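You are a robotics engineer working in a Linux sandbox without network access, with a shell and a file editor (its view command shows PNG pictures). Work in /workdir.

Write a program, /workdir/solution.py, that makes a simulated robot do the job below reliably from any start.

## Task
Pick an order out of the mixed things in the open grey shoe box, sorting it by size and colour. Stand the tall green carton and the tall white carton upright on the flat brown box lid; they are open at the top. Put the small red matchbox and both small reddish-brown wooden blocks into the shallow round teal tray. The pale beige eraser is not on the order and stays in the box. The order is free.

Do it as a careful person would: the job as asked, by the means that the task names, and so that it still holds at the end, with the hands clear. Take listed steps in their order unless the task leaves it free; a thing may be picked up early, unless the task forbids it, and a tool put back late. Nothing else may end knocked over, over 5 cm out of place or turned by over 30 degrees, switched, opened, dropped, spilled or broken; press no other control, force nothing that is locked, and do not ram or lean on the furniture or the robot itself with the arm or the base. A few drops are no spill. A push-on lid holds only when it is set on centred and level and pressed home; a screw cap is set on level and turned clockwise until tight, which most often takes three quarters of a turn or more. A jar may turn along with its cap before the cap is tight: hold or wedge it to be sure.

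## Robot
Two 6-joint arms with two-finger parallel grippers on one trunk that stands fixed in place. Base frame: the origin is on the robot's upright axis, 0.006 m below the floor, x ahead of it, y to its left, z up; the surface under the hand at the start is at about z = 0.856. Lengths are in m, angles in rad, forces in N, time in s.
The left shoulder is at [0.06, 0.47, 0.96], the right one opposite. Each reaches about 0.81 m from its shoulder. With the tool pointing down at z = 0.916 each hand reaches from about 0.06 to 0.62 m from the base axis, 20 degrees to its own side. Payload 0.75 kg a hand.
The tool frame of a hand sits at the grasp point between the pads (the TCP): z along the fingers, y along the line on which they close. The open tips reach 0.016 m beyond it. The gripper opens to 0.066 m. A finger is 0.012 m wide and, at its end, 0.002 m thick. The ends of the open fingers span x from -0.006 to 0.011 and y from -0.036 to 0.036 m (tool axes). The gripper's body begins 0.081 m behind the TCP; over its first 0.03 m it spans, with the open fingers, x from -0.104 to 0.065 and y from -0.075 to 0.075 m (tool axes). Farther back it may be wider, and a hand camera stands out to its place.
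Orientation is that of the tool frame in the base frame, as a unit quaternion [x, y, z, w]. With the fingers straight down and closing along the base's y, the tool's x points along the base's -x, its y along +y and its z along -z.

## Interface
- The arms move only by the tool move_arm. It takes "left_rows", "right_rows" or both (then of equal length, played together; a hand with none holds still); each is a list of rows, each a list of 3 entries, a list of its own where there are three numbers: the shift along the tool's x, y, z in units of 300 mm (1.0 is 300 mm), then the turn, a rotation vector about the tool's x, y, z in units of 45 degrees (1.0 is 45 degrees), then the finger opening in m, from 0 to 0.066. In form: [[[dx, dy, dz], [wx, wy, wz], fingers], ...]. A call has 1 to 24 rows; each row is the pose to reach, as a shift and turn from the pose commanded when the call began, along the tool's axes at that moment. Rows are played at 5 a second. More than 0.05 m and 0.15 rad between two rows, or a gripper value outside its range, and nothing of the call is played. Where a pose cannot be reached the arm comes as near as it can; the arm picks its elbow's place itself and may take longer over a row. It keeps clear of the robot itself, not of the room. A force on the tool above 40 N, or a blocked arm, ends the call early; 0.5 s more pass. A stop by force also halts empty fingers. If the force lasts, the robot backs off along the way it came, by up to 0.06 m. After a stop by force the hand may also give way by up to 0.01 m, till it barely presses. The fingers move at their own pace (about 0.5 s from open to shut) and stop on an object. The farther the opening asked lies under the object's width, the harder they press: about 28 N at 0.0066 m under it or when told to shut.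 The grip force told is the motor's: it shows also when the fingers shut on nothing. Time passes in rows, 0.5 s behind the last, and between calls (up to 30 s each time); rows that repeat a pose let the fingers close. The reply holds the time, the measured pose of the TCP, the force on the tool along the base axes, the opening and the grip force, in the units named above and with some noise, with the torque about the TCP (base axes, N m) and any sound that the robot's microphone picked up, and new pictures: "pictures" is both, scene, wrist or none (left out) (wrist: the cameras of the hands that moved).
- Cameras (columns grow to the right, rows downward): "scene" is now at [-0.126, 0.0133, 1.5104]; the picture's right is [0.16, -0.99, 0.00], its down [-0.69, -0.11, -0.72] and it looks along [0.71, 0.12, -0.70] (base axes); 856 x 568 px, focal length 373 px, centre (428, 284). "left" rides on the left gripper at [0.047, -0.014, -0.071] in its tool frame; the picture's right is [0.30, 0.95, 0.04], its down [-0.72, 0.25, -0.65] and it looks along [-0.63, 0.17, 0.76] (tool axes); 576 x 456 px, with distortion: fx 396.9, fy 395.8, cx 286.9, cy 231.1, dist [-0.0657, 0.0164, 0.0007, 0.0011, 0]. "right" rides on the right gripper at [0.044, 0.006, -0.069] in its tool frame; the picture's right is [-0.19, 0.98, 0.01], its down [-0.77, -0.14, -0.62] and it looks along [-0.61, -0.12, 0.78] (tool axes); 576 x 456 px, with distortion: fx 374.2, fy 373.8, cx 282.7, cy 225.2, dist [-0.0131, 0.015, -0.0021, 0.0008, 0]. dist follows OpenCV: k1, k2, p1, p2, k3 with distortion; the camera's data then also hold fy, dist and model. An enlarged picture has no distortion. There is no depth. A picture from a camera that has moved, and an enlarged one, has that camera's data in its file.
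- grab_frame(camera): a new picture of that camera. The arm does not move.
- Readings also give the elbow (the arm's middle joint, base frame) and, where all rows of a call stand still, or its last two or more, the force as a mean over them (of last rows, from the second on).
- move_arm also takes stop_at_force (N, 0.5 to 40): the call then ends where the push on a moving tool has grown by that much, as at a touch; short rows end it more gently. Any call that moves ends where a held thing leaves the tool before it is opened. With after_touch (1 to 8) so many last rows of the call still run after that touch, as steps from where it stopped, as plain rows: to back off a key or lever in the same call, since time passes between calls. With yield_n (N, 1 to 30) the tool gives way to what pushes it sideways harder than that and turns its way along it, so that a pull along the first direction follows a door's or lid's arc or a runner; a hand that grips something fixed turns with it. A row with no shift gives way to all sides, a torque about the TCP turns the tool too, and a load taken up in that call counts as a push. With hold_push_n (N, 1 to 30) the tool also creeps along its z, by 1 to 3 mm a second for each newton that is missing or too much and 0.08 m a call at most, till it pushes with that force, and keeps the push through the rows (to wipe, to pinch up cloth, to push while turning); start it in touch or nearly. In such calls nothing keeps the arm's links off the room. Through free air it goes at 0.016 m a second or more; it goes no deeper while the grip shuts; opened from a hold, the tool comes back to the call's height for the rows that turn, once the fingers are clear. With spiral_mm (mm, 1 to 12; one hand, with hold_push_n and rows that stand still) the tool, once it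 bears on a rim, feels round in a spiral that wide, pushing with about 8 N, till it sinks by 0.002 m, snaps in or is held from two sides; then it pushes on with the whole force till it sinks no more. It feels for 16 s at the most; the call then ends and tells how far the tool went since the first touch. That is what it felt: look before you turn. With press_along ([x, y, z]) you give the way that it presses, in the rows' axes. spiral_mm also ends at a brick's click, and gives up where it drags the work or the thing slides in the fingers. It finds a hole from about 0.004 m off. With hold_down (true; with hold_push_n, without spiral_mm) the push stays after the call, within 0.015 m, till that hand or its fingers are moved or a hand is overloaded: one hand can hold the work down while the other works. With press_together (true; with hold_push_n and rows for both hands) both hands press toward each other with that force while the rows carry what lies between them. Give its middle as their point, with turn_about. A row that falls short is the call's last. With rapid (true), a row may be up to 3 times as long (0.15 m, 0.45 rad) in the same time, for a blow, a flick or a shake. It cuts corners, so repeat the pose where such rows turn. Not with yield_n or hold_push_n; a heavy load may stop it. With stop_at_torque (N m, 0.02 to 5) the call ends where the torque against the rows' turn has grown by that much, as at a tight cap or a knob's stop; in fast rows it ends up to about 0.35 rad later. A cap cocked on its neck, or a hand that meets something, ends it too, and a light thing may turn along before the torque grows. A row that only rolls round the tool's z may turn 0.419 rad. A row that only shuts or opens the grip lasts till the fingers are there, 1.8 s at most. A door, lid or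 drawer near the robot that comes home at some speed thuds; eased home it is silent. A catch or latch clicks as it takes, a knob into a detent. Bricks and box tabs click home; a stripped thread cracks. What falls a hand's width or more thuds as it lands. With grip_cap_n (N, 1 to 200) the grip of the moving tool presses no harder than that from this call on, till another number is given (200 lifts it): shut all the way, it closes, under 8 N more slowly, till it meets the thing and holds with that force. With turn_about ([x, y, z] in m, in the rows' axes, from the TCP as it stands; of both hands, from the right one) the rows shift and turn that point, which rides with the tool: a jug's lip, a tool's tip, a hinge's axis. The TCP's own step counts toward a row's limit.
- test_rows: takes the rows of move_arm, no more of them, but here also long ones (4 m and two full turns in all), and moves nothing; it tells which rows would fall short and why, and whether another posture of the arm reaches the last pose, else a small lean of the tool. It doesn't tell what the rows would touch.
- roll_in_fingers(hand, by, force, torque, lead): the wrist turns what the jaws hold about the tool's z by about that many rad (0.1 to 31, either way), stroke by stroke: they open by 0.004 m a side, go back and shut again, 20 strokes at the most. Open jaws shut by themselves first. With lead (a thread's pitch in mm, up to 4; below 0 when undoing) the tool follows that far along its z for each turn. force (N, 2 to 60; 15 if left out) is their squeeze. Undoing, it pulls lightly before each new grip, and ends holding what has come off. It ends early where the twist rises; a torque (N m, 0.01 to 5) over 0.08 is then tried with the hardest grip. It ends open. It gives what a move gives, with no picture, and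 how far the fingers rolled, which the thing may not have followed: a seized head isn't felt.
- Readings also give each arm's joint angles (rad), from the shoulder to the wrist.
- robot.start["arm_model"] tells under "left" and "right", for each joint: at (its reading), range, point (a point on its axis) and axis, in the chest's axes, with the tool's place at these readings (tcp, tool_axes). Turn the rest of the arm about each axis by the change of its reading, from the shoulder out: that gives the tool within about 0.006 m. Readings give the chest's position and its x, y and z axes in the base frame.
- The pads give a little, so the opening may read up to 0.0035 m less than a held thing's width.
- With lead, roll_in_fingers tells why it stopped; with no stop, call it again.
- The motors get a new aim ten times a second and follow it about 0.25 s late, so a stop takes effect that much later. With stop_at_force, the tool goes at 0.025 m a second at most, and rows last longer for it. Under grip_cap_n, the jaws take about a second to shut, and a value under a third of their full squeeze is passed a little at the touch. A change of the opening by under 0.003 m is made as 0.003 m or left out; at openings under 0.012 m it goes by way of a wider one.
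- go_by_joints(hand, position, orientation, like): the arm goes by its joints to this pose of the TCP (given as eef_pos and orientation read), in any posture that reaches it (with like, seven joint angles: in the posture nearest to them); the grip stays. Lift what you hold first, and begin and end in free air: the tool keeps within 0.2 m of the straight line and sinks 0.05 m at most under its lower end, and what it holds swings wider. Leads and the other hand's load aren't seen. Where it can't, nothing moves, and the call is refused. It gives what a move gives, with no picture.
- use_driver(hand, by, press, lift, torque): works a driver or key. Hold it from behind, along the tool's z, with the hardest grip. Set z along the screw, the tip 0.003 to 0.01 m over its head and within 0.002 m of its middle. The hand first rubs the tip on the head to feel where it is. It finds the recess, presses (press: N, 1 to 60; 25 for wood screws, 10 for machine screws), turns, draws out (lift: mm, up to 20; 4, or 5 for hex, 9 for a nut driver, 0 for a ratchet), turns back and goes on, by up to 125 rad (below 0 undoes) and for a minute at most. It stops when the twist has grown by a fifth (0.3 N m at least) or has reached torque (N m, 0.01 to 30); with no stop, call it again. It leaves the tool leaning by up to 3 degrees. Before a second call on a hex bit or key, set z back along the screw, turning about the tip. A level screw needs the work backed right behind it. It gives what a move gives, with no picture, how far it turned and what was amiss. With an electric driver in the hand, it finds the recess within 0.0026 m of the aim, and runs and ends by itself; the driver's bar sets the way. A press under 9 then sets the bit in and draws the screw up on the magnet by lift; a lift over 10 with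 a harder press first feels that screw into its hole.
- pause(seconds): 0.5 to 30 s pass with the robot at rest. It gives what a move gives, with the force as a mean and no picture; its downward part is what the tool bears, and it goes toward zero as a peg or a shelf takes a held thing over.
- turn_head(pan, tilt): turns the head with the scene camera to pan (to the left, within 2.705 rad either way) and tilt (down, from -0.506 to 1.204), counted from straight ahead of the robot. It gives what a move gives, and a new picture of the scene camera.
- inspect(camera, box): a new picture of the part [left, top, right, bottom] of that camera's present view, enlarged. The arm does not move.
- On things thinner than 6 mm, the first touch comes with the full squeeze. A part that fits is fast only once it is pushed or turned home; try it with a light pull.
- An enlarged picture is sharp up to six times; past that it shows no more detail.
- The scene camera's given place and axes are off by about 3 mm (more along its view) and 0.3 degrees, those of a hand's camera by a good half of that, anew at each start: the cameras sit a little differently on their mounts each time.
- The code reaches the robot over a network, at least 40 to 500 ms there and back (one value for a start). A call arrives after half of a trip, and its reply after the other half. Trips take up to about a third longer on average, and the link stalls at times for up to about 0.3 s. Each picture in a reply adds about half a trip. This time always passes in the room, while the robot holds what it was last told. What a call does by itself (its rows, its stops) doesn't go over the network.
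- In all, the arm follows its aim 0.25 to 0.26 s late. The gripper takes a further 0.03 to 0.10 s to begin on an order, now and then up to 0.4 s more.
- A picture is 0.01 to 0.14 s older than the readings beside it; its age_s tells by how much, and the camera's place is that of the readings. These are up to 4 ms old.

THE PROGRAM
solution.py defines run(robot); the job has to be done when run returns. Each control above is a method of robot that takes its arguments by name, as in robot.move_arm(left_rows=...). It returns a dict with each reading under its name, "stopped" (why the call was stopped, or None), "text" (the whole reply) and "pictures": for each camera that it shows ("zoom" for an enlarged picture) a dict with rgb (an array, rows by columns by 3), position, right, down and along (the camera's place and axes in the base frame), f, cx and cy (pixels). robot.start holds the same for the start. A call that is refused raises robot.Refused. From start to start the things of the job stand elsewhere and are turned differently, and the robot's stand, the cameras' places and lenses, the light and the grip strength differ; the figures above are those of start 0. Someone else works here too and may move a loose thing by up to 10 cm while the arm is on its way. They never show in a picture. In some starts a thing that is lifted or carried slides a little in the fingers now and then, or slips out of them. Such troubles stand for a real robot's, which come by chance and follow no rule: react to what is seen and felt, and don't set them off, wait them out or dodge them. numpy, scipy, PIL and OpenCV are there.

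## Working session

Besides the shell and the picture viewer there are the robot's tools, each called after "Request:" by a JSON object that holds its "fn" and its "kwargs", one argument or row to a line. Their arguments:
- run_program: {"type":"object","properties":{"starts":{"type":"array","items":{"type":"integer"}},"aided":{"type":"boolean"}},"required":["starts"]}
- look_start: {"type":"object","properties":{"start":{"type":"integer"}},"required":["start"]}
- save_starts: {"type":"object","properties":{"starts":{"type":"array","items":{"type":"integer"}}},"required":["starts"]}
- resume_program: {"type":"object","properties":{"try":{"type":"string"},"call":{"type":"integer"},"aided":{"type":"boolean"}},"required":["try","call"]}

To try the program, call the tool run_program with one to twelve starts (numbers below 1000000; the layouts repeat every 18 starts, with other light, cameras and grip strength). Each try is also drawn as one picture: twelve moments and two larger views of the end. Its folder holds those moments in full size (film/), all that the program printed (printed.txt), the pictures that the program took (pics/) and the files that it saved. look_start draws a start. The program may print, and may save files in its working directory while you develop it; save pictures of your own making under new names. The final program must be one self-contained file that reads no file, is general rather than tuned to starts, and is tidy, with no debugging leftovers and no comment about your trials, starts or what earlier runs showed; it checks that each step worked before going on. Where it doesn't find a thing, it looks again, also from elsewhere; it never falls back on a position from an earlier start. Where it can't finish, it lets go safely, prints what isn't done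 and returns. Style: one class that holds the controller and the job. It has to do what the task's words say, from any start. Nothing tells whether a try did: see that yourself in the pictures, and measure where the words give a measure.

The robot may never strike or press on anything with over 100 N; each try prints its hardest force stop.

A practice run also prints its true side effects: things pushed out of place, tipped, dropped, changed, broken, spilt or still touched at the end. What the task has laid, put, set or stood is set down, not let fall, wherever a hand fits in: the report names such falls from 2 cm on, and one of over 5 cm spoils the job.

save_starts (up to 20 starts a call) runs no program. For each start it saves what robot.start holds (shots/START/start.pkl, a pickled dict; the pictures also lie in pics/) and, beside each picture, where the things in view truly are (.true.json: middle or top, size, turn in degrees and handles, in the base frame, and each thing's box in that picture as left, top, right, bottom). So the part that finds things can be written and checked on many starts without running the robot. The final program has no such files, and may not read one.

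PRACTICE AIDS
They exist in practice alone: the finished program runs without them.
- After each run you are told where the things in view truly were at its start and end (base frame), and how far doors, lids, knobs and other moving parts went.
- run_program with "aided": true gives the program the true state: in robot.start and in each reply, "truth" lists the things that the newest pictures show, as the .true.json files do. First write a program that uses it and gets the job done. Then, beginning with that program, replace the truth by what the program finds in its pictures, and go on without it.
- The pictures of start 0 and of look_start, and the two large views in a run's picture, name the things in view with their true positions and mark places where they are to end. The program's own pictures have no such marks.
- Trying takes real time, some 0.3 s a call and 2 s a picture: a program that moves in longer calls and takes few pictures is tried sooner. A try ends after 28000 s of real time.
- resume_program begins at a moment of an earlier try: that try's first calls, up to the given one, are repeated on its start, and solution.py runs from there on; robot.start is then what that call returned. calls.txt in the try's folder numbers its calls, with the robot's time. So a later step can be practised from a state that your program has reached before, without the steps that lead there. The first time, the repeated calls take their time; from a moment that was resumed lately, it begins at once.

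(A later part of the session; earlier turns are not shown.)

```bash
cd /workdir && ls runs | tail -30 && cat dev/lg.sh && bash dev/lg.sh 018_start1016 120 330 200 | head -260
```

```text
015_start73
015_start77
015_start78
015_start79
015_start80
015_start81
015_start82
015_start84
015_start85
015_start87
015_start88
016_start72
016_start77
016_start81
016_start82
017_start72
017_start81
017_start87
018_start1010
018_start1011
018_start1012
018_start1014
018_start1015
018_start1016
018_start1018
018_start1019
018_start1020
018_start1022
018_start1024
018_start1025
awk -F'[][]' -v A=$2 -v B=$3 '{split($2,a," "); if (a[1]>=A && a[1]<=B) print}' /workdir/runs/$1/log.txt | cut -c1-${4:-200}
[120 269]   align [-1 -1  0  4 -2 -1] 0.61
[120 269] small: matchbox[357 -16 854] y78 s[54 31 14] m0.91 block[485 -15 853] y-57 s[47 28 19] m0.67
[120 269] small: eraser[ 444 -110  854] y-95 s[53 27 19] m0.82
[120 269] PLAN 1.3 right matchbox g1.0 w54/66 [ 90  -5 -16] off[-1  0 21] back[-4  0 46] -> tray[ 379 -325  853] tw0
[124 291]   align [0 0 0 0 0 0] 0.00
[124 291] again matchbox[323 -77 854] y-12 s[54 31 14] m0.57 shift [-35 -60   0]
[124 291] PRINT Setback: the matchbox is not where it was
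[128 305] anchor right [ 1  0 -5] 
[129 305] around False 0.84 0.78 0.80 0.79 0.87
[130 305] small: block[ 444 -360  853] y53 s[48 29 20] m0.88
[132 313]   align [ 1 -1 -1  1 -2 -1] 0.62
[132 313] small: matchbox[332 -88 854] y78 s[54 31 14] m0.81 block[486 -15 853] y-57 s[47 28 19] m0.66
[132 313] small: eraser[ 444 -110  854] y-95 s[53 27 19] m0.85
[132 313] PLAN 2.2 right block g1.8 w47/66 [ 70   0 -32] off[-1 -3 18] back[ 0  0 53] -> tray[ 379 -325  853] tw-30
[134 327]   align [ 4  0  1  1 -2 -6] 0.64
[134 327] again block[485 -13 853] y-57 s[47 28 19] m0.68 shift [-1  2  0]
[135 329]   r [482 -14 914] lag [ 0  0 -2] F [-2 -2  5] M -0.25 w 65
[136 331]   r [482 -13 905] lag [ 0  0 -2] F [2 2 6] M -0.2 w 65
[137 332]   r [480 -14 895] lag [-2 -1 -3] F [2 3 6] M -0.25 w 65
[138 334]   r [480 -15 884] lag [-2 -2 -5] F [ -7 -10   3] M -0.23 w 65
[139 335]   r [481 -14 878] lag [-1  0 -2] F [-1  2  4] M -0.34 w 65
[140 337]   r [481 -13 871] lag [-1  0 -1] F [0 3 5] M -0.23 w 65
[141 339]   fingers right 0 0.0515 9.8
[142 341]   r [482 -14 898] lag [ 0  0 -3] F [ 1  1 -9] M 0.22 w 51
[143 343]   r [ 480  -13 1023] lag [0 2 1] F [10 14  0] M -0.23 w 51
[144 347]   r [ 376 -324 1020] lag [0 1 0] F [11  9  1] M 0.41 w 51
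[145 347] around False 0.84 0.79 0.81 0.80 0.87
[146 350]   r [ 376 -326  901] lag [ 0 -1  0] F [0 1 7] M -0.28 w 51
[147 350] around False 0.84 0.79 0.63 0.80 0.87
[148 353]   r [ 377 -325  884] lag [ 1 -1  0] F [1 2 7] M -0.33 w 51
[149 354]   r [ 376 -325  881] lag [0 0 0] F [1 2 6] M -0.3 w 51
[150 356]   r [ 376 -324  879] lag [0 0 1] F [0 2 7] M -0.3 w 51
[151 357]   r [ 376 -325  876] lag [-1  0  1] F [0 1 7] M -0.34 w 51
[152 359]   r [ 375 -325  872] lag [-1  0  0] F [-1  1  6] M -0.33 w 51
[153 360]   r [ 376 -324  870] lag [-1  0  1] F [-1  3  8] M -0.36 w 51
[154 362]   r [ 377 -324  869] lag [1 1 3] F [-2  0  8] M -0.16 w 51
[155 364]   r [ 378 -324  868] lag [2 0 5] F [-4  1 15] M -0.5 w 50
[157 367]   fingers right 0.066 0.0657 0.1
[158 369]   r [ 380 -324  924] lag [ 1  0 -1] F [  2   1 -10] M 0.32 w 66
[160 374] anchor right [ 2  0 -5] 
[161 374] around False 0.84 0.78 0.86 0.79 0.87
[162 374] small: block[ 444 -360  853] y54 s[48 29 20] m0.89 block[ 383 -326  853] y83 s[49 29 20] m0.80
[164 383]   align [-3  0  0  1 -1  2] 0.65
[164 383] small: matchbox[332 -88 854] y78 s[54 31 14] m0.82
[164 383] small: eraser[ 444 -111  854] y-95 s[53 27 19] m0.82
[164 383] PLAN 6.5 right matchbox g5.1 w31/44 [180 -15 -16] off[ 0 -3 23] back[  0 -12  43] -> tray[ 381 -400  853] tw-45
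[166 390]   align [0 0 0 0 0 0] 0.00
[166 390] again matchbox[336 -89 853] y78 s[54 31 14] m0.85 shift [ 3 -1 -1]
[167 392]   r [348 -92 911] lag [ 0 -1  0] F [-15 -17  -2] M 0.17 w 43
[168 394]   r [345 -90 905] lag [0 1 0] F [ -7 -10   1] M 0.05 w 43
[169 395]   r [344 -91 896] lag [ 1  0 -1] F [-12 -15  -1] M 0.11 w 43
[170 397]   r [342 -89 891] lag [0 1 1] F [3 2 5] M -0.15 w 43
[171 398]   r [339 -90 882] lag [-1  0  0] F [ -9 -13   4] M -0.05 w 43
[172 400]   r [337 -88 880] lag [-1  1  5] F [13 13 17] M -1.02 w 43
[173 403]   fingers right 0 0.0 4.8
[175 406]   fingers right 0.044 0.0437 0.0
[176 408]   r [349 -90 923] lag [ 1  0 -5] F [ 3  6 -6] M 0.1 w 44
[176 408] PRINT Setback: the fingers have missed the matchbox
[178 414] anchor right [ 2  0 -5] 
[179 414] around False 0.77 0.79 0.86 0.79 0.88
[180 414] small: block[ 444 -360  853] y53 s[48 29 20] m0.88 block[ 383 -324  853] y83 s[48 29 20] m0.80
[182 423]   align [ 1  0  0 -1 -3  3] 0.57
[182 423] small: matchbox[317 -87 854] y84 s[54 30 14] m0.81
[182 423] small: eraser[ 444 -111  854] y84 s[53 27 20] m0.85
[182 423] PLAN 12.2 right matchbox g6.0 w30/52 [180   0 -24] off[ 1  0 18] back[ 0  0 48] -> tray[ 381 -400  853] tw15
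[183 451] TEXT ['stopped in row 15 (right hand): the force on the tool passed its limit at 45 N (the readings are from after the stop); the commanded pose is now the measured one'] [[1.06, 0.58, 1.01,
[184 452] anchor right [  0   0 -10] 
[185 454] TEXT ['stopped in row 8 (right hand): the force on the tool passed its limit at 44 N (the readings are from after the stop); the commanded pose is now the measured one'] [[1.06, 0.58, 1.01, 
[186 455] anchor right [  0   0 -10] 
[187 458] TEXT ['stopped in row 12 (right hand): the force on the tool passed its limit at 44 N (the readings are from after the stop); the commanded pose is now the measured one'] [[1.06, 0.59, 0.99,
[188 459] anchor right [  0   0 -10] 
[189 462] TEXT ['stopped in row 13 (right hand): the force on the tool passed its limit at 40 N (the readings are from after the stop); the commanded pose is now the measured one'] [[1.06, 0.59, 0.99,
[190 463] anchor right [ -1   0 -10] 
[190 463] PRINT Setback: the right arm stopped: stopped in row 13 (right hand): the force on the tool passed its limit at 40 N (the readings are from after the stop); the commanded pose is now the mea
[192 468] anchor right [ 2  0 -5] 
[193 468] around False 0.73 0.77 0.87 0.79 0.88
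[194 468] small: block[ 444 -360  853] y53 s[48 29 19] m0.89 block[ 383 -324  853] y82 s[48 29 19] m0.81
[196 477]   align [-1  2  0  1  0 -6] 0.59
[196 477] small: matchbox[317 -87 854] y84 s[54 30 14] m0.82
[196 477] small: eraser[ 444 -111  854] y84 s[53 27 19] m0.85
[196 477] PLAN 13.8 right matchbox g6.9 w30/52 [180   0  -8] off[-2  0 17] back[ 0  0 49] -> tray[ 381 -400  853] tw15
[197 504] TEXT ['stopped in row 16 (right hand): the force on the tool passed its limit at 67 N (the readings are from after the stop); the commanded pose is now the measured one'] [[1.01, 0.42, 1.25,
[198 505] anchor right [-1 -1 -9] 
[198 505] PRINT Setback: the right arm stopped: stopped in row 16 (right hand): the force on the tool passed its limit at 67 N (the readings are from after the stop); the commanded pose is now the mea
[200 510] anchor right [ 2  0 -6] 
[201 510] around False 0.73 0.81 0.86 0.79 0.87
[202 510] small: block[ 444 -360  853] y54 s[48 29 20] m0.86 block[ 383 -324  853] y83 s[49 29 20] m0.80
[204 519]   align [ 0  1  1 -1 -3 -6] 0.57
[204 519] small: matchbox[317 -87 854] y84 s[54 31 14] m0.83
[204 519] small: eraser[ 444 -111  854] y84 s[53 27 19] m0.83
[204 519] PLAN 13.6 right matchbox g7.2 w31/53 [180   0 -16] off[ 0  0 18] back[ 0  0 48] -> tray[ 381 -400  853] tw15
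[206 547]   align [0 0 0 0 0 0] 0.00
[206 547] again matchbox[319 -87 853] y85 s[54 30 14] m0.89 shift [ 2  0 -1]
[207 549]   r [318 -88 909] lag [-1 -1 -2] F [1 2 5] M -0.25 w 54
[208 551]   r [319 -88 901] lag [ 0 -1 -1] F [2 3 5] M -0.25 w 54
[209 552]   r [319 -88 897] lag [ 0 -1  3] F [ 6  9 16] M -0.49 w 54
[210 554]   r [319 -86 897] lag [-1  1 10] F [ 6 11 22] M -1.07 w 52
[211 555]   r [315 -88 900] lag [ 0 -1 -3] F [ -8 -15  -2] M 0.04 w 52
[212 557]   r [316 -86 898] lag [1 0 3] F [ 8 11 15] M -0.46 w 52
[213 558]   r [317 -86 897] lag [ 1  1 10] F [ 7 11 21] M -0.66 w 52
[214 560]   r [323 -88 901] lag [ 0 -1 -2] F [-11 -16  -3] M 0.09 w 52
[215 562]   r [324 -87 898] lag [0 0 3] F [ 4  8 13] M -0.5 w 52
[216 563]   r [324 -86 897] lag [ 1  1 11] F [ 7 10 21] M -1.02 w 52
[217 565]   r [312 -88 898] lag [ 1 -2 -4] F [13 17 -1] M 0.03 w 52
[218 566]   r [313 -87 899] lag [ 2 -1  4] F [5 9 5] M -0.38 w 52
[219 568]   r [314 -86 897] lag [ 2  0 11] F [ 6  6 22] M -0.49 w 52
[220 570]   r [326 -87 901] lag [-1  0 -2] F [-12 -17  -2] M 0.1 w 52
[221 571]   r [327 -86 898] lag [0 2 4] F [ 2  8 11] M -0.38 w 52
[222 573]   r [328 -86 897] lag [ 0  1 10] F [ 5 10 20] M -0.68 w 52
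[224 576]   fingers right 0.057 0.0573 0.2
[225 578]   r [326 -86 942] lag [-1  0 -5] F [ 0  0 -8] M 0.1 w 57
[225 578] PRINT Setback: the fingers do not get down around the matchbox
[227 583] anchor right [ 2  0 -5] 
[228 583] around True box[440  -4 850] y4 s[221 321 120] m0.88 lid[443 356 849] y-4 s[208 308  36] m0.80 tray[ 402 -363  849] y0 s[207 207  21] m0.88 green carton[448 411 885] y16 s[130  60 206] m0.79
[229 583] around False 0.86 0.81 0.87 0.79 0.88
[230 583] small: block[ 444 -360  853] y54 s[48 29 20] m0.89 block[ 383 -323  853] y83 s[49 29 20] m0.81
[232 593]   align [-2  0  0 -3 -3  5] 0.64
[232 593] small: matchbox[ 364 -118  854] y-86 s[54 31 14] m0.83
[232 593] small: eraser[ 493 -121  854] y-85 s[53 27 20] m0.84
[232 593] PLAN 13.2 right matchbox g6.4 w31/53 [ 0  0 -8] off[ 2  0 17] back[ 0  0 49] -> tray[ 381 -400  853] tw0
[233 622] TEXT ['stopped in row 16 (right hand): the force on the tool passed its limit at 62 N (the readings are from after the stop); the commanded pose is now the measured one'] [[0.9, 0.41, 1.26, 
[234 623] anchor right [  0   0 -11] 
[234 623] PRINT Setback: the right arm stopped: stopped in row 16 (right hand): the force on the tool passed its limit at 62 N (the readings are from after the stop); the commanded pose is now the mea
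[236 628] anchor right [ 2  0 -6] 
[237 628] around False 0.87 0.80 0.88 0.79 0.88
[238 628] small: block[ 444 -360  853] y54 s[48 29 20] m0.88 block[ 383 -324  853] y83 s[49 29 20] m0.81
[240 637]   align [ 0 -1 -1 -3 -1  2] 0.69
[240 637] small: matchbox[ 364 -117  854] y-87 s[54 31 14] m0.82
[240 637] small: eraser[ 493 -120  854] y-85 s[53 27 19] m0.81
[240 637] PLAN 13.6 right matchbox g7.1 w54/66 [90  0 16] off[ 0  6 16] back[ 0  0 50] -> tray[ 381 -400  853] tw0
[242 668]   align [ 0  3 -1  5 -5 -2] 0.30
[242 668] again matchbox[ 362 -126  853] y-84 s[54 31 14] m0.89 shift [-2 -9  0]
[243 670]   r [ 365 -125  907] lag [-2  0 -4] F [15 17  0] M -0.26 w 65
[244 672]   r [ 367 -126  904] lag [-1  0  1] F [11 11  0] M -0.35 w 65
[245 673]   r [ 368 -126  900] lag [ 1 -1  5] F [-2 -2 12] M -0.74 w 65
[246 675]   r [ 369 -125  899] lag [ 2  0 13] F [ 3  2 21] M -1.0 w 66
[247 677]   r [ 366 -128  901] lag [-2  1 -2] F [13 16  0] M -0.16 w 65
[248 678]   r [ 366 -129  900] lag [-1  1  6] F [ 4  5 16] M -1.09 w 65
[249 680]   r [ 368 -128  899] lag [ 0  1 13] F [ 7  8 25] M -1.44 w 65
[250 681]   r [ 366 -122  903] lag [0 0 0] F [-14 -13  -1] M 0.2 w 66
[251 683]   r [ 367 -121  900] lag [0 0 6] F [-2 -2 11] M -0.63 w 66
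[252 685]   r [ 369 -121  899] lag [ 3  0 13] F [ 8  7 24] M -1.52 w 66
[253 686]   r [ 367 -132  901] lag [-1  1 -2] F [13 15 -2] M 0.03 w 65
[254 688]   r [ 369 -132  901] lag [1 1 6] F [11 11  9] M -0.71 w 65
[255 690]   r [ 370 -132  899] lag [ 2  2 13] F [ 9 10 26] M -1.52 w 65
[256 691]   r [ 366 -118  902] lag [-1 -1 -1] F [-13 -14  -1] M 0.17 w 66
[257 693]   r [ 366 -118  900] lag [0 0 6] F [ -8 -10   9] M -0.58 w 66
[258 694]   r [ 369 -117  899] lag [ 2  1 13] F [10  9 22] M -1.62 w 66
[260 697]   fingers right 0.066 0.0657 0.0
[261 699]   r [ 368 -117  946] lag [ 0 -1 -6] F [ 0  0 -8] M 0.23 w 66
[261 699] PRINT Setback: the fingers do not get down around the matchbox
[263 705] anchor right [ 2  0 -6] 
[264 705] around True box[432 -24 850] y8 s[221 321 120] m0.91 lid[443 356 849] y-4 s[208 308  36] m0.81 tray[ 402 -363  849] y0 s[207 207  21] m0.87 green carton[448 411 885] y16 s[130  60 206] m0.79
[265 705] small: block[ 444 -360  853] y54 s[48 29 20] m0.88 block[ 383 -324  853] y83 s[49 29 20] m0.80
[267 714]   align [0 0 0 2 0 0] 0.70
[267 714] small: matchbox[ 363 -142  854] y-83 s[54 31 14] m0.85
[267 714] small: eraser[ 493 -137  854] y-82 s[53 27 19] m0.84
[267 714] PLAN 10.9 right matchbox g5.4 w31/53 [  0   0 -24] off[-1  0 18] back[ 0  0 48] -> tray[ 381 -400  853] tw0
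[269 743]   align [-3  1  3 -3 14  1] 0.60
[269 743] again matchbox[ 361 -140  854] y-83 s[54 31 14] m0.89 shift [-2  2  0]
[270 745]   r [ 360 -139  907] lag [-1 -1 -4] F [1 2 4] M -0.19 w 54
[271 746]   r [ 360 -139  906] lag [0 0 2] F [ 1  1 11] M -0.41 w 54
[272 749]   r [ 361 -138  905] lag [0 1 9] F [-2 -4 19] M -0.75 w 52
[273 750]   r [ 356 -140  907] lag [-1  0 -5] F [10 12 -4] M -0.04 w 52
[274 752]   r [ 356 -139  906] lag [-1  0  2] F [11 16  4] M -0.42 w 52
[275 753]   r [ 357 -139  905] lag [ 0  1 10] F [ 5  7 19] M -0.64 w 52
[276 755]   r [ 364 -139  911] lag [-1 -1 -1] F [-12 -16  -2] M 0.26 w 52
[277 757]   r [ 366 -139  906] lag [1 0 3] F [ 4  6 10] M -0.5 w 52
[278 758]   r [ 366 -138  905] lag [1 0 9] F [ 8 11 20] M -1.16 w 52
[279 760]   r [ 354 -142  907] lag [ 1 -2 -5] F [13 17 -2] M 0.21 w 52
[280 762]   r [ 353 -142  906] lag [ 1 -2  2] F [10 12  5] M -0.35 w 52
[281 763]   r [ 354 -141  905] lag [ 1 -1 10] F [ 1  0 17] M -0.3 w 52
[282 765]   r [ 367 -138  911] lag [-2  0 -1] F [-12 -15  -1] M 0.17 w 52
[283 766]   r [ 368 -137  906] lag [-1  1  2] F [0 2 7] M -0.3 w 52
[284 768]   r [ 368 -136  905] lag [ 0  1 10] F [ 3  7 22] M -0.97 w 52
[286 771]   fingers right 0.057 0.0573 0.0
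[287 773]   r [ 367 -136  952] lag [-1  0 -3] F [ 1  0 -8] M 0.19 w 57
[287 773] PRINT Setback: the fingers do not get down around the matchbox
[289 778] anchor right [ 2  0 -6] 
[290 778] around True box[449 -25 850] y12 s[221 321 120] m0.93 lid[443 356 849] y-4 s[208 308  36] m0.82 tray[ 402 -363  849] y0 s[207 207  21] m0.89 green carton[448 411 885] y16 s[130  60 206] m0.7
[291 778] small: block[ 444 -360  853] y54 s[48 29 20] m0.89 block[ 383 -324  853] y83 s[49 29 20] m0.80
[293 787]   align [ 2 -1  0  2 -2 -2] 0.72
[293 787] small: matchbox[ 388 -148  854] y-79 s[54 31 14] m0.79
[293 787] small: eraser[ 517 -133  854] y-78 s[54 27 20] m0.83
[293 787] PLAN 11.4 right matchbox g5.6 w31/53 [  0   0 -16] off[ 0  0 18] back[ 0  0 48] -> tray[ 381 -400  853] tw0
[294 814] TEXT ['stopped in row 14 (right hand): the force on the tool passed its limit at 64 N (the readings are from after the stop); the commanded pose is now the measured one'] [[0.87, 0.44, 1.22,
[295 815] anchor right [ -1   0 -10] 
[295 815] PRINT Setback: the right arm stopped: stopped in row 14 (right hand): the force on the tool passed its limit at 64 N (the readings are from after the stop); the commanded pose is now the mea
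[297 820] anchor right [ 2  0 -6] 
[298 820] around False 0.83 0.81 0.88 0.79 0.88
[299 820] small: block[ 444 -360  853] y53 s[48 29 20] m0.89 block[ 383 -324  853] y83 s[49 29 20] m0.80
[301 829]   align [ 0  1 -1  2  4 -8] 0.70
[301 829] small: matchbox[ 388 -149  854] y-79 s[54 31 14] m0.82
[301 829] small: eraser[ 516 -134  854] y-78 s[54 27 20] m0.81
[301 829] PLAN 9.6 right matchbox g5.0 w31/53 [  0   0 -24] off[-1  0 18] back[ 0  0 48] -> tray[ 381 -400  853] tw30
[302 857] TEXT ['stopped in row 15 (right hand): the force on the tool passed its limit at 48 N (the readings are from after the stop); the commanded pose is now the measured one'] [[0.92, 0.52, 1.13,
[303 858] anchor right [ 0  0 -9] 
[305 861]   align [-3  1  1 -3  0 -6] 0.58
[305 861] again matchbox[ 387 -146  853] y-78 s[54 31 14] m0.89 shift [-1  3  0]
[306 863]   r [ 387 -145  911] lag [0 0 0] F [1 2 6] M -0.22 w 52
[307 865]   r [ 386 -146  905] lag [-1 -1  2] F [2 2 9] M -0.4 w 52
[308 866]   r [ 387 -145  905] lag [0 0 9] F [ 7 10 21] M -0.98 w 52
[309 868]   r [ 381 -146  907] lag [-2  0 -5] F [ 8  8 -5] M 0.26 w 52
[310 869]   r [ 381 -145  906] lag [-2  1  2] F [10 14  4] M -0.28 w 52
[311 871]   r [ 383 -144  904] lag [0 2 9] F [ 1  6 19] M -0.39 w 52
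[312 873]   r [ 391 -145  910] lag [ 0 -1 -1] F [-12 -16  -2] M 0.28 w 52
[313 874]   r [ 391 -145  905] lag [ 0 -1  1] F [4 4 9] M -0.53 w 52
[314 876]   r [ 392 -145  904] lag [ 1 -1  9] F [ 7 10 21] M -1.01 w 52
[315 878]   r [ 378 -146  906] lag [-1  0 -5] F [13 16 -3] M 0.33 w 52
[316 879]   r [ 378 -147  905] lag [-1  0  2] F [10 15  5] M -0.28 w 52
[317 881]   r [ 379 -145  904] lag [0 1 9] F [-1  2 17] M -0.18 w 52
[318 882]   r [ 381 -145  904] lag [ 2  2 17] F [ 3  7 26] M -0.43 w 52
[319 884]   r [ 392 -141  905] lag [-3  2  2] F [-14 -16   2] M 0.28 w 52
[320 886]   r [ 393 -140  905] lag [-2  3  9] F [-3 -1 13] M -0.4 w 52
[322 889]   fingers right 0.058 0.0577 0.0
[323 891]   r [ 392 -140  949] lag [ 0  0 -5] F [ 0  1 -8] M 0.24 w 58
[323 891] PRINT Setback: the fingers do not get down around the matchbox
[325 896] anchor right [ 2  0 -6] 
[326 896] around True box[463 -22 850] y14 s[221 321 120] m0.75 lid[443 356 849] y-4 s[208 308  36] m0.81 tray[ 402 -363  849] y0 s[207 207  21] m0.88 green carton[448 411 885] y16 s[130  60 206] m0.7
[326 896] PRINT Not done: only 2 of the 3 small things are seen in the tray.
[326 896] END real 1085 cpu 277 MB 287
```

```bash
cd /workdir && cat src/e_plan.py
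```

```text
# ---------------------------------------------------------------- planning

PINCH = np.array([0.003, 0.0, 0.01])
EASY_REACH, LOADED_REACH = 0.556, 0.53
LIFTING_LEVER = 0.57
HEADROOM = 0.032
TOO_COSTLY = 24.0
TWISTS = np.radians(np.arange(-135, 136, 15))


def frame_points(low, high, spacing):
    """Points along the edges of a cuboid and over its face at the high z."""
    points = grid(*[np.linspace(a, b, int(np.ceil((b - a) / spacing)) + 1) for a, b in zip(low, high)])
    outermost = np.isclose(points, low) | np.isclose(points, high)
    return points[(outermost.sum(1) > 1) | np.isclose(points[:, 2], high[2])]


def finger_points(opening):
    """Points on the tapering part of the finger on the tool's +y side."""
    back, across, outer = grid(np.linspace(0, 1, 9), (-1, 0, 1), (0, 1)).T
    return np.c_[0.003 * (1 - back) + across * (0.006 + 0.027 * back),
                 opening / 2 + 0.002 * back + outer * (0.003 + 0.024 * back), 0.016 - 0.063 * back]


def mask_fingers(camera, opening):
    """Takes the fingers out of the usable part of a view that is given in the tool's frame."""
    for side in (1, -1):
        camera.usable[silhouette(camera, finger_points(opening) * [1, side, 1], 8)] = 0


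def hand_points(hand, opening):
    """Points on the fingers with their slides, and on the gripper's body, in the tool's frame."""
    finger = np.r_[finger_points(opening), frame_points([-0.024, opening / 2 + 0.004, -0.073],
                                                        [0.024, opening / 2 + 0.029, -0.055], 0.016)]
    rail = frame_points([-0.028, -0.075, -0.098], [0.025, 0.075, -0.073], 0.015)
    camera = frame_points([0.043, -0.012, -0.09], [0.067, 0.012, -0.068], 0.0125) + [0, 0.015 * SIDE[hand], 0]
    bracket = frame_points([-0.104, -0.022, -0.137], [-0.03, 0.022, -0.096], 0.015)
    wrist = frame_points([-0.04, -0.04, -0.22], [0.04, 0.04, -0.135], 0.03)
    return np.r_[finger, finger * [1, -1, 1]], np.r_[rail, camera, bracket, wrist]


def clutter_behind(holder):
    """A cuboid that stands for whatever is on the table behind the box, the lid or the tray."""
    extent = np.ptp(corners(holder), axis=0) / 2
    return holder.position + [extent[0] + 0.17, 0, 0.075], np.eye(3), np.array([0.15, extent[1], 0.075])


def shortfall(value, limit, ample):
    """A cost that is nil for an ample value, 2 at the limit and grows steeply beyond it."""
    lack = np.maximum((ample - value) / (ample - limit), 0)
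    return 2 * lack ** 2 + 30 * np.maximum(lack - 1, 0)


def strain(hand, positions, axes):
    """Cost of tool poses that bring the arm near full stretch, or a joint near its end."""
    _, shoulder, elbow, roll, pitch, twist = np.moveaxis(inverse(hand, positions, axes), -1, 0)
    return (shortfall(elbow, 0.72, 0.95) + shortfall(elbow, 2.9, 2.6) + shortfall(shoulder, 1.15, 1.0)
            + shortfall(abs(roll), 2.2, 1.6) + shortfall(pitch, 2.1, 1.95) + shortfall(pitch, 0.2, 0.45)
            + shortfall(abs(twist), 2.9, 2.75))


def lever(hand, positions, axes):
    """How far out from the shoulder the weight of an arm and a carton hangs, for these tool poses."""
    return norm((positions - 0.25 * WRIST_TO_TCP * axes[..., 2] - SHOULDER[hand])[..., :2])


def effort(grasp, positions, axes, may_slide):
    """Cost of paths that take a carton far out, above all where the shoulder has to raise it."""
    joints, levers = inverse(grasp.hand, positions, axes), lever(grasp.hand, positions, axes)
    raised_at = (levers[..., :-1] * (np.diff(joints[..., 1]) < -0.003)).max(-1)
    return (np.minimum(shortfall(raised_at, grasp.strength, grasp.strength - 0.025), 4 if may_slide else np.inf)
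            + shortfall(levers.max(-1), 0.608, 0.56) + shortfall(joints[..., 2].min(-1), 1.0, 1.2))


def eased(hand, positions, axes, pivots, most, reach=EASY_REACH):
    """Tool poses leant about the pivots toward the shoulder, as far as reach asks and `most` allows."""
    out, wrist = pivots - SHOULDER[hand], positions - WRIST_TO_TCP * axes[..., 2] - pivots
    hinge = unit(np.cross(out, UP))
    along, across = (out * wrist).sum(-1), (out * np.cross(wrist, hinge)).sum(-1)
    wanted = (reach ** 2 - norm(out) ** 2 - norm(wrist) ** 2) / 2 / np.hypot(along, across)
    lean = np.clip(np.arccos(np.clip(wanted, -1, 1)) - np.arctan2(across, along) % (2 * np.pi), 0, most)
    turns = spin(hinge * lean[..., None])
    return pivots + (turns @ (positions - pivots)[..., None])[..., 0], turns @ axes


def rise(hand, position, axes, height):
    """Poses of the tool on its way straight up to a height."""
    steps = np.linspace(0, max(height - position[2], 0), 7)
    positions = position + steps[:, None] * UP
    return eased(hand, positions, axes, positions, np.clip(8 * (steps - 0.01), 0, 1.2))


def swing(hand, start, end):
    """Poses of the tool while the joints turn evenly from one pose to another."""
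    return forward(hand, np.linspace(inverse(hand, *start), inverse(hand, *end), 18))


def route(hand, start, end, opening, cuboids):
    """Poses that take an empty hand up, across and down, no higher than the obstacles call for."""
    cloud, routes = np.concatenate(hand_points(hand, opening)), []
    for height in np.arange(min(start[0][2], end[0][2]), max(start[0][2], end[0][2], 1.2) + 0.03, 0.03):
        up, down = rise(hand, *start, height), rise(hand, *end, height)
        across = swing(hand, (up[0][-1], up[1][-1]), (down[0][-1], down[1][-1]))
        poses = [np.concatenate([first, second, third[::-1]]) for first, second, third in zip(up, across, down)]
        room = gaps(carry(cloud, *poses), cuboids).min(-1)
        away = [norm(carry(cloud[::20], *poses) - carry(cloud[::20], *pose)).max(-1) for pose in (start, end)]
        wanted = np.minimum(0.03, np.minimum(room[0] + 0.1 * away[0], room[-1] + 0.1 * away[1]))
        routes.append((shortfall((room - wanted).min(), -0.015, 0) + strain(hand, *poses).max() + height, poses))
    return min(routes, key=lambda entry: entry[0])[1]


def mounted(camera, position, axes):
    """A view that is given in the tool's frame, in the base frame."""
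    return changed(camera, eye=position + axes @ camera.eye, axes=axes @ camera.axes)


def pose_gaps(positions, axes, pose):
    """How far tool poses are from another one, a turn counted at the fingers' length."""
    return norm(positions - pose[0]) + 0.06 * norm(spin_vector(axes @ pose[1].T))


def outlook(arm, points, distance, cuboids, earlier):
    """A tool pose from which an arm's camera looks down on the points, unlike the earlier poses."""
    hand, camera = arm.hand, arm.camera
    forth, aside, roll = grid((-0.2, 0, 0.2, 0.4), (-0.4, -0.2, 0, 0.2, 0.4), np.arange(24) * np.pi / 12).T
    looking = turn("YXZ", -forth, aside, roll) @ DOWN
    axes = looking @ camera.axes.T
    positions = points.mean(0) - distance * looking[..., 2] - axes @ camera.eye
    way = abs(inverse(hand, positions, axes) - inverse(hand, *arm.command)).max(-1)
    missed = np.mean(~shows(camera, (points - positions[:, None]) @ axes), axis=-1)
    costs = (strain(hand, positions, axes) + 6 * missed + 3 * (forth ** 2 + aside ** 2) + 0.15 * way
             + sum(shortfall(pose_gaps(positions, axes, pose), 0.04, 0.18) for pose in earlier))
    best = np.argsort(costs)[:60]
    room = gaps(carry(np.concatenate(hand_points(hand, OPEN)), positions[best], axes[best]), cuboids).min(-1)
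    best = best[np.argmin(costs[best] + shortfall(room, 0.025, 0.05))]
    return positions[best], axes[best]


def carton_grasps(carton):
    """Grasps across a carton, over its middle, with the hand's camera looking down."""
    way, tilt, depth, aside = grid((0, np.pi), np.radians(np.arange(-6, 80, 6)),
                                   (0.031, 0.037, 0.044, 0.052), (-1, 0, 1)).T
    axes = turn("XZY", -0.05 * aside, way, tilt) @ DOWN
    play = (OPEN - carton.size[1]) / 2
    offsets = np.c_[0 * aside, 0.5 * play * aside, carton.size[2] - depth] - axes @ PINCH
    costs = 0.4 * tilt ** 2 + shortfall(depth, 0.022, 0.052) + 0.8 * abs(aside)
    return [Record(offset=offsets, axes=axes, cost=costs, opening=OPEN, width=carton.size[1])]


def small_grasps(thing):
    """Grasps across a small thing and along it, with the finger tips down on the ground."""
    way, skew, tilt, roll = np.radians(grid((0, 180), range(-20, 21, 10), range(-48, 49, 8), range(-20, 21, 5))).T
    families = []
    for (quarter, width), spare in itertools.product(enumerate(thing.size[1::-1]), (0.013, 0.022)):
        opening = min(width + spare, OPEN)
        axes = turn("ZXY", quarter * np.pi / 2 + way + skew, roll, tilt) @ DOWN
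        offsets = -axes @ PINCH * [1, 1, 0]
        offsets[:, 2] = abs(axes[:, 2]) @ [0.006, opening / 2, 0.016] - 0.003 * axes[:, 2, 0]
        play = opening * np.cos(skew) * np.cos(roll) - 0.012 * abs(np.sin(skew)) - width
        bite = thing.size[2] - (opening + width) / 2 * abs(np.sin(roll))
        costs = (6 * skew ** 2 + 0.8 * tilt ** 2 + 5 * roll ** 2
                 + shortfall(play, 0.005, 0.02) + shortfall(bite, 0.004, 0.012))
        families.append(Record(offset=offsets, axes=axes, cost=costs, opening=opening, width=width))
    return families


def grasp_pose(thing, grasp):
    return thing.position + (thing.axes @ grasp.offset[..., None])[..., 0], thing.axes @ grasp.axes


def way_in(thing, grasp):
    """Seven tool poses, from where the hand hovers over a thing down to the grasp."""
    position, axes = grasp_pose(thing, grasp)
    positions = carry(np.linspace(1, 0, 7)[:, None] * grasp.back, position, thing.axes)
    above = positions[..., 2] - thing.position[..., None, 2] - thing.size[2]
    return eased(grasp.hand, positions, axes[..., None, :, :], positions, np.clip(5 * (above - 0.005), 0, 0.3))


def best_grasps(arm, thing, cuboids, count=24):
    """The grasps of a thing that leave an arm most reach and room, each with its way in."""
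    hand, grasps, top = arm.hand, [], points_of(thing, grid((-0.5, 0, 0.5), (-0.5, 0, 0.5), [1]))
    for family in carton_grasps(thing) if thing.name in CARTONS else small_grasps(thing):
        fingers, body = hand_points(hand, family.opening)

        def crowding(positions, axes):
            room = np.minimum(gaps(carry(fingers, positions, axes), cuboids).min(-1),
                              gaps(carry(body, positions, axes), cuboids + solids(thing)).min(-1) - 0.002)
            return shortfall(room, 0.001, 0.012)

        positions, axes = grasp_pose(thing, family)
        family.cost += sum(shortfall(pose_gaps(positions, axes, pose), -0.01, 0.03) for pose in arm.failed_grasps)
        costs = family.cost + strain(hand, positions, axes)
        likely = np.flatnonzero(costs < 5)
        likely = likely[np.argsort(costs[likely] + crowding(positions[likely], axes[likely]))]
        distinct = np.sort(np.unique(axes[likely].round(3), axis=0, return_index=True)[1])
        for index in likely[distinct[:count]]:
            offset, axes = family.offset[index], family.axes[index]
            ways = []
            for slant in (0, 0.5, 1):
                back = unit((1 - slant) * (UP - axes[2, 1] * axes[:, 1]) - slant * axes[:, 2])
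                back *= min((thing.size[2] + 0.052 - offset[2]) / back[2], 0.16)
                grasp = changed(family, hand=hand, strength=arm.strength, offset=offset, axes=axes, back=back)
                poses = way_in(thing, grasp)
                view = mounted(arm.camera, poses[0][0], poses[1][0])
                grasp.sight = np.mean(shows(view, top) & ~hidden(view.eye, top, cuboids))
                grasp.cost = (family.cost[index] + strain(hand, *poses).max() + crowding(*poses).max()
                              + 4 * (1 - grasp.sight) ** 2)
                ways.append(grasp)
            grasps.append(cheapest(ways))
    return sorted(grasps, key=lambda grasp: grasp.cost)[:count]


def cheapest(choices):
    return min(choices, key=lambda choice: choice.cost, default=Record(cost=np.inf))


# A carrying path has six poses on the way up, seven on the way across and six on the way down.
WAY_UP, WAY_ACROSS, WAY_DOWN = slice(0, 6), slice(5, 14), slice(13, 18)
PROGRESS = np.r_[np.zeros(5), np.linspace(0, 1, 9), np.ones(5)]
LIFTED = np.r_[np.linspace(0, 1, 6), np.ones(7), np.linspace(1, 0, 6)]


def carrying_path(thing, grasp, place, twist, height):
    """Tool poses that carry a thing at a height to a place, or to each of many, and turn it by `twist`."""
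    feet = thing.position + PROGRESS[:, None] * (place - thing.position)[..., None, :]
    feet[..., 2] += LIFTED * (height - feet[..., 2])
    axes = turn("Z", yaw_of(thing) + PROGRESS * np.asarray(twist)[..., None])
    lean, reach = (0.35, LOADED_REACH) if thing.name in CARTONS else (0.9, EASY_REACH)
    ground = np.where(PROGRESS > 0, place[..., 2:], np.minimum(place[..., 2:], thing.position[2]))
    lean *= np.clip((feet[..., 2] - ground - 0.025) / 0.09, 0, 1)
    positions, axes = eased(grasp.hand, feet + axes @ grasp.offset, axes @ grasp.axes, feet, lean, reach)
    dip = abs((axes @ grasp.axes.T)[..., 2, :2]) @ thing.size[:2] / 2
    return positions + dip[..., None] * UP, axes


def plan_move(thing, grasps, holder, spots, spot_costs, height, cuboids, twists=TWISTS):
    """The cheapest way to carry a thing, with one of the grasps, to one of the spots on a holder."""
    index, twists = np.repeat(range(len(spots)), len(twists)), np.tile(twists, len(spots))
    places, basic = carry(spots[index], holder.position, holder.axes), spot_costs[index] + 0.08 * twists ** 2
    skin = frame_points(-thing.size / 2, thing.size / 2, thing.size.max() / 8) * [1, 1, -1] + thing.size[2] / 2 * UP
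    standing = turn("Z", yaw_of(thing) + twists)
    sides = carry(skin[skin[:, 2] > 0.005], places, standing)
    basic += shortfall(np.minimum(gaps(sides, cuboids), margin(holder, sides) - WALL).min(-1), 0.008, 0.025)
    shortlist = []
    for grasp in grasps:
        hand = grasp.hand
        positions, axes = carrying_path(thing, grasp, places, twists, height)
        leaving = way_in(changed(thing, position=places, axes=standing), grasp)
        costs = (grasp.cost + basic + np.maximum(strain(hand, positions, axes).max(1), strain(hand, *leaving).max(1))
                 + shortfall(abs(np.diff(inverse(hand, positions, axes), axis=1)).max((1, 2)), 1.0, 0.5))
        if thing.name in CARTONS:
            costs += effort(grasp, positions, axes, holder.name == "box")
        shortlist += [Record(thing=thing, grasp=grasp, holder=holder, place=places[at], twist=twists[at],
                             height=height, cost=costs[at]) for at in np.argsort(costs)[:40]]
    plans = []
    for plan in sorted(shortlist, key=lambda plan: plan.cost)[:200]:
        if plan.cost > min(cheapest(plans).cost - 0.1, TOO_COSTLY):
            break
        positions, axes = carrying_path(thing, plan.grasp, plan.place, plan.twist, height)
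        cloud = np.concatenate(hand_points(plan.grasp.hand, plan.grasp.opening))
        leaving = way_in(placed(plan), plan.grasp)
        room = gaps(np.r_[carry(cloud, positions[1:], axes[1:]), carry(cloud, *leaving)], cuboids).min()
        held = gaps(carry((skin - plan.grasp.offset) @ plan.grasp.axes, positions, axes), cuboids).min(-1)
        plan.cost += (shortfall(room, 0.001, 0.012) + shortfall(held[WAY_ACROSS][1:].min(), 0.006, 0.025)
                      + shortfall(held[WAY_UP].min() - min(held[0], 0.012), -0.011, 0))
        plans.append(plan)
    return cheapest(plans)


def placed(plan):
    """The thing of a plan as it will stand afterwards."""
    return changed(plan.thing, position=plan.place, axes=turn("Z", yaw_of(plan.thing) + plan.twist))


def obstacles(things):
    """Cuboids that a hand and its load keep clear of; a finger may brush a small thing."""
    cuboids = []
    for thing in things:
        if thing.name in HOLDERS:
            cuboids.append(clutter_behind(thing))
        if thing.name == "box" or thing.name in CARTONS:
            cuboids += solids(thing)
        elif thing.name not in HOLDERS:
            cuboids += solids(changed(thing, size=thing.size - [0.004, 0.004, 0]))
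    return cuboids


def plan_onto_lid(carton, grasps, box, lid, others):
    """The best way to stand a carton on the lid; the first one goes to the half far from the box."""
    half = np.sign(within(lid, box.position)[1])
    for other in others:
        if other.name in CARTONS and margin(lid, other.position) > 0:
            half = np.sign(within(lid, other.position)[1])
    spots = grid((-0.025, 0, 0.025), np.linspace(-0.085, 0.085, 7), [lid.size[2]])
    costs = (norm(spots[:, :2] - [0, -0.07 * half]) / 0.08) ** 2
    return plan_move(carton, grasps, lid, spots, costs, top_of(box) + HEADROOM, obstacles(others))


def plan_relays(thing, grasps, box, others, taker):
    """For each turn, the best way to shift a thing within the box toward the hand that is to take it on."""
    span, urge = (0.117, 35) if thing.name in CARTONS else (0.06, 2)
    spots = grid((-0.032, -0.018, 0, 0.025), np.linspace(-span, span, 19), [FLOOR])
    distances = np.maximum(norm((spots - within(box, SHOULDER[taker]))[:, :2]), 0.53)
    costs = urge * (distances - distances.min())
    plans = [plan_move(thing, grasps, box, spots, costs, thing.position[2] + HEADROOM, obstacles(others), [twist])
             for twist in TWISTS]
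    return sorted((plan for plan in plans if plan.cost < TOO_COSTLY), key=lambda plan: plan.cost)


def plan_into_tray(thing, grasps, box, tray, others):
    """The best way to lay a small thing into the tray, at best on one of three spots around its middle."""
    radius, angle = grid((0.025, 0.042), np.arange(12) * np.pi / 6).T
    spots = np.c_[radius * np.cos(angle), radius * np.sin(angle), np.full(len(angle), FLOOR)] @ tray.axes
    costs = 60 * (0.042 - radius) + 0.6 * (1 - np.cos(3 * angle)) + 0.2 * (1 - np.cos(angle))
    return plan_move(thing, grasps, tray, spots, costs, top_of(box) + HEADROOM, obstacles(others))
```

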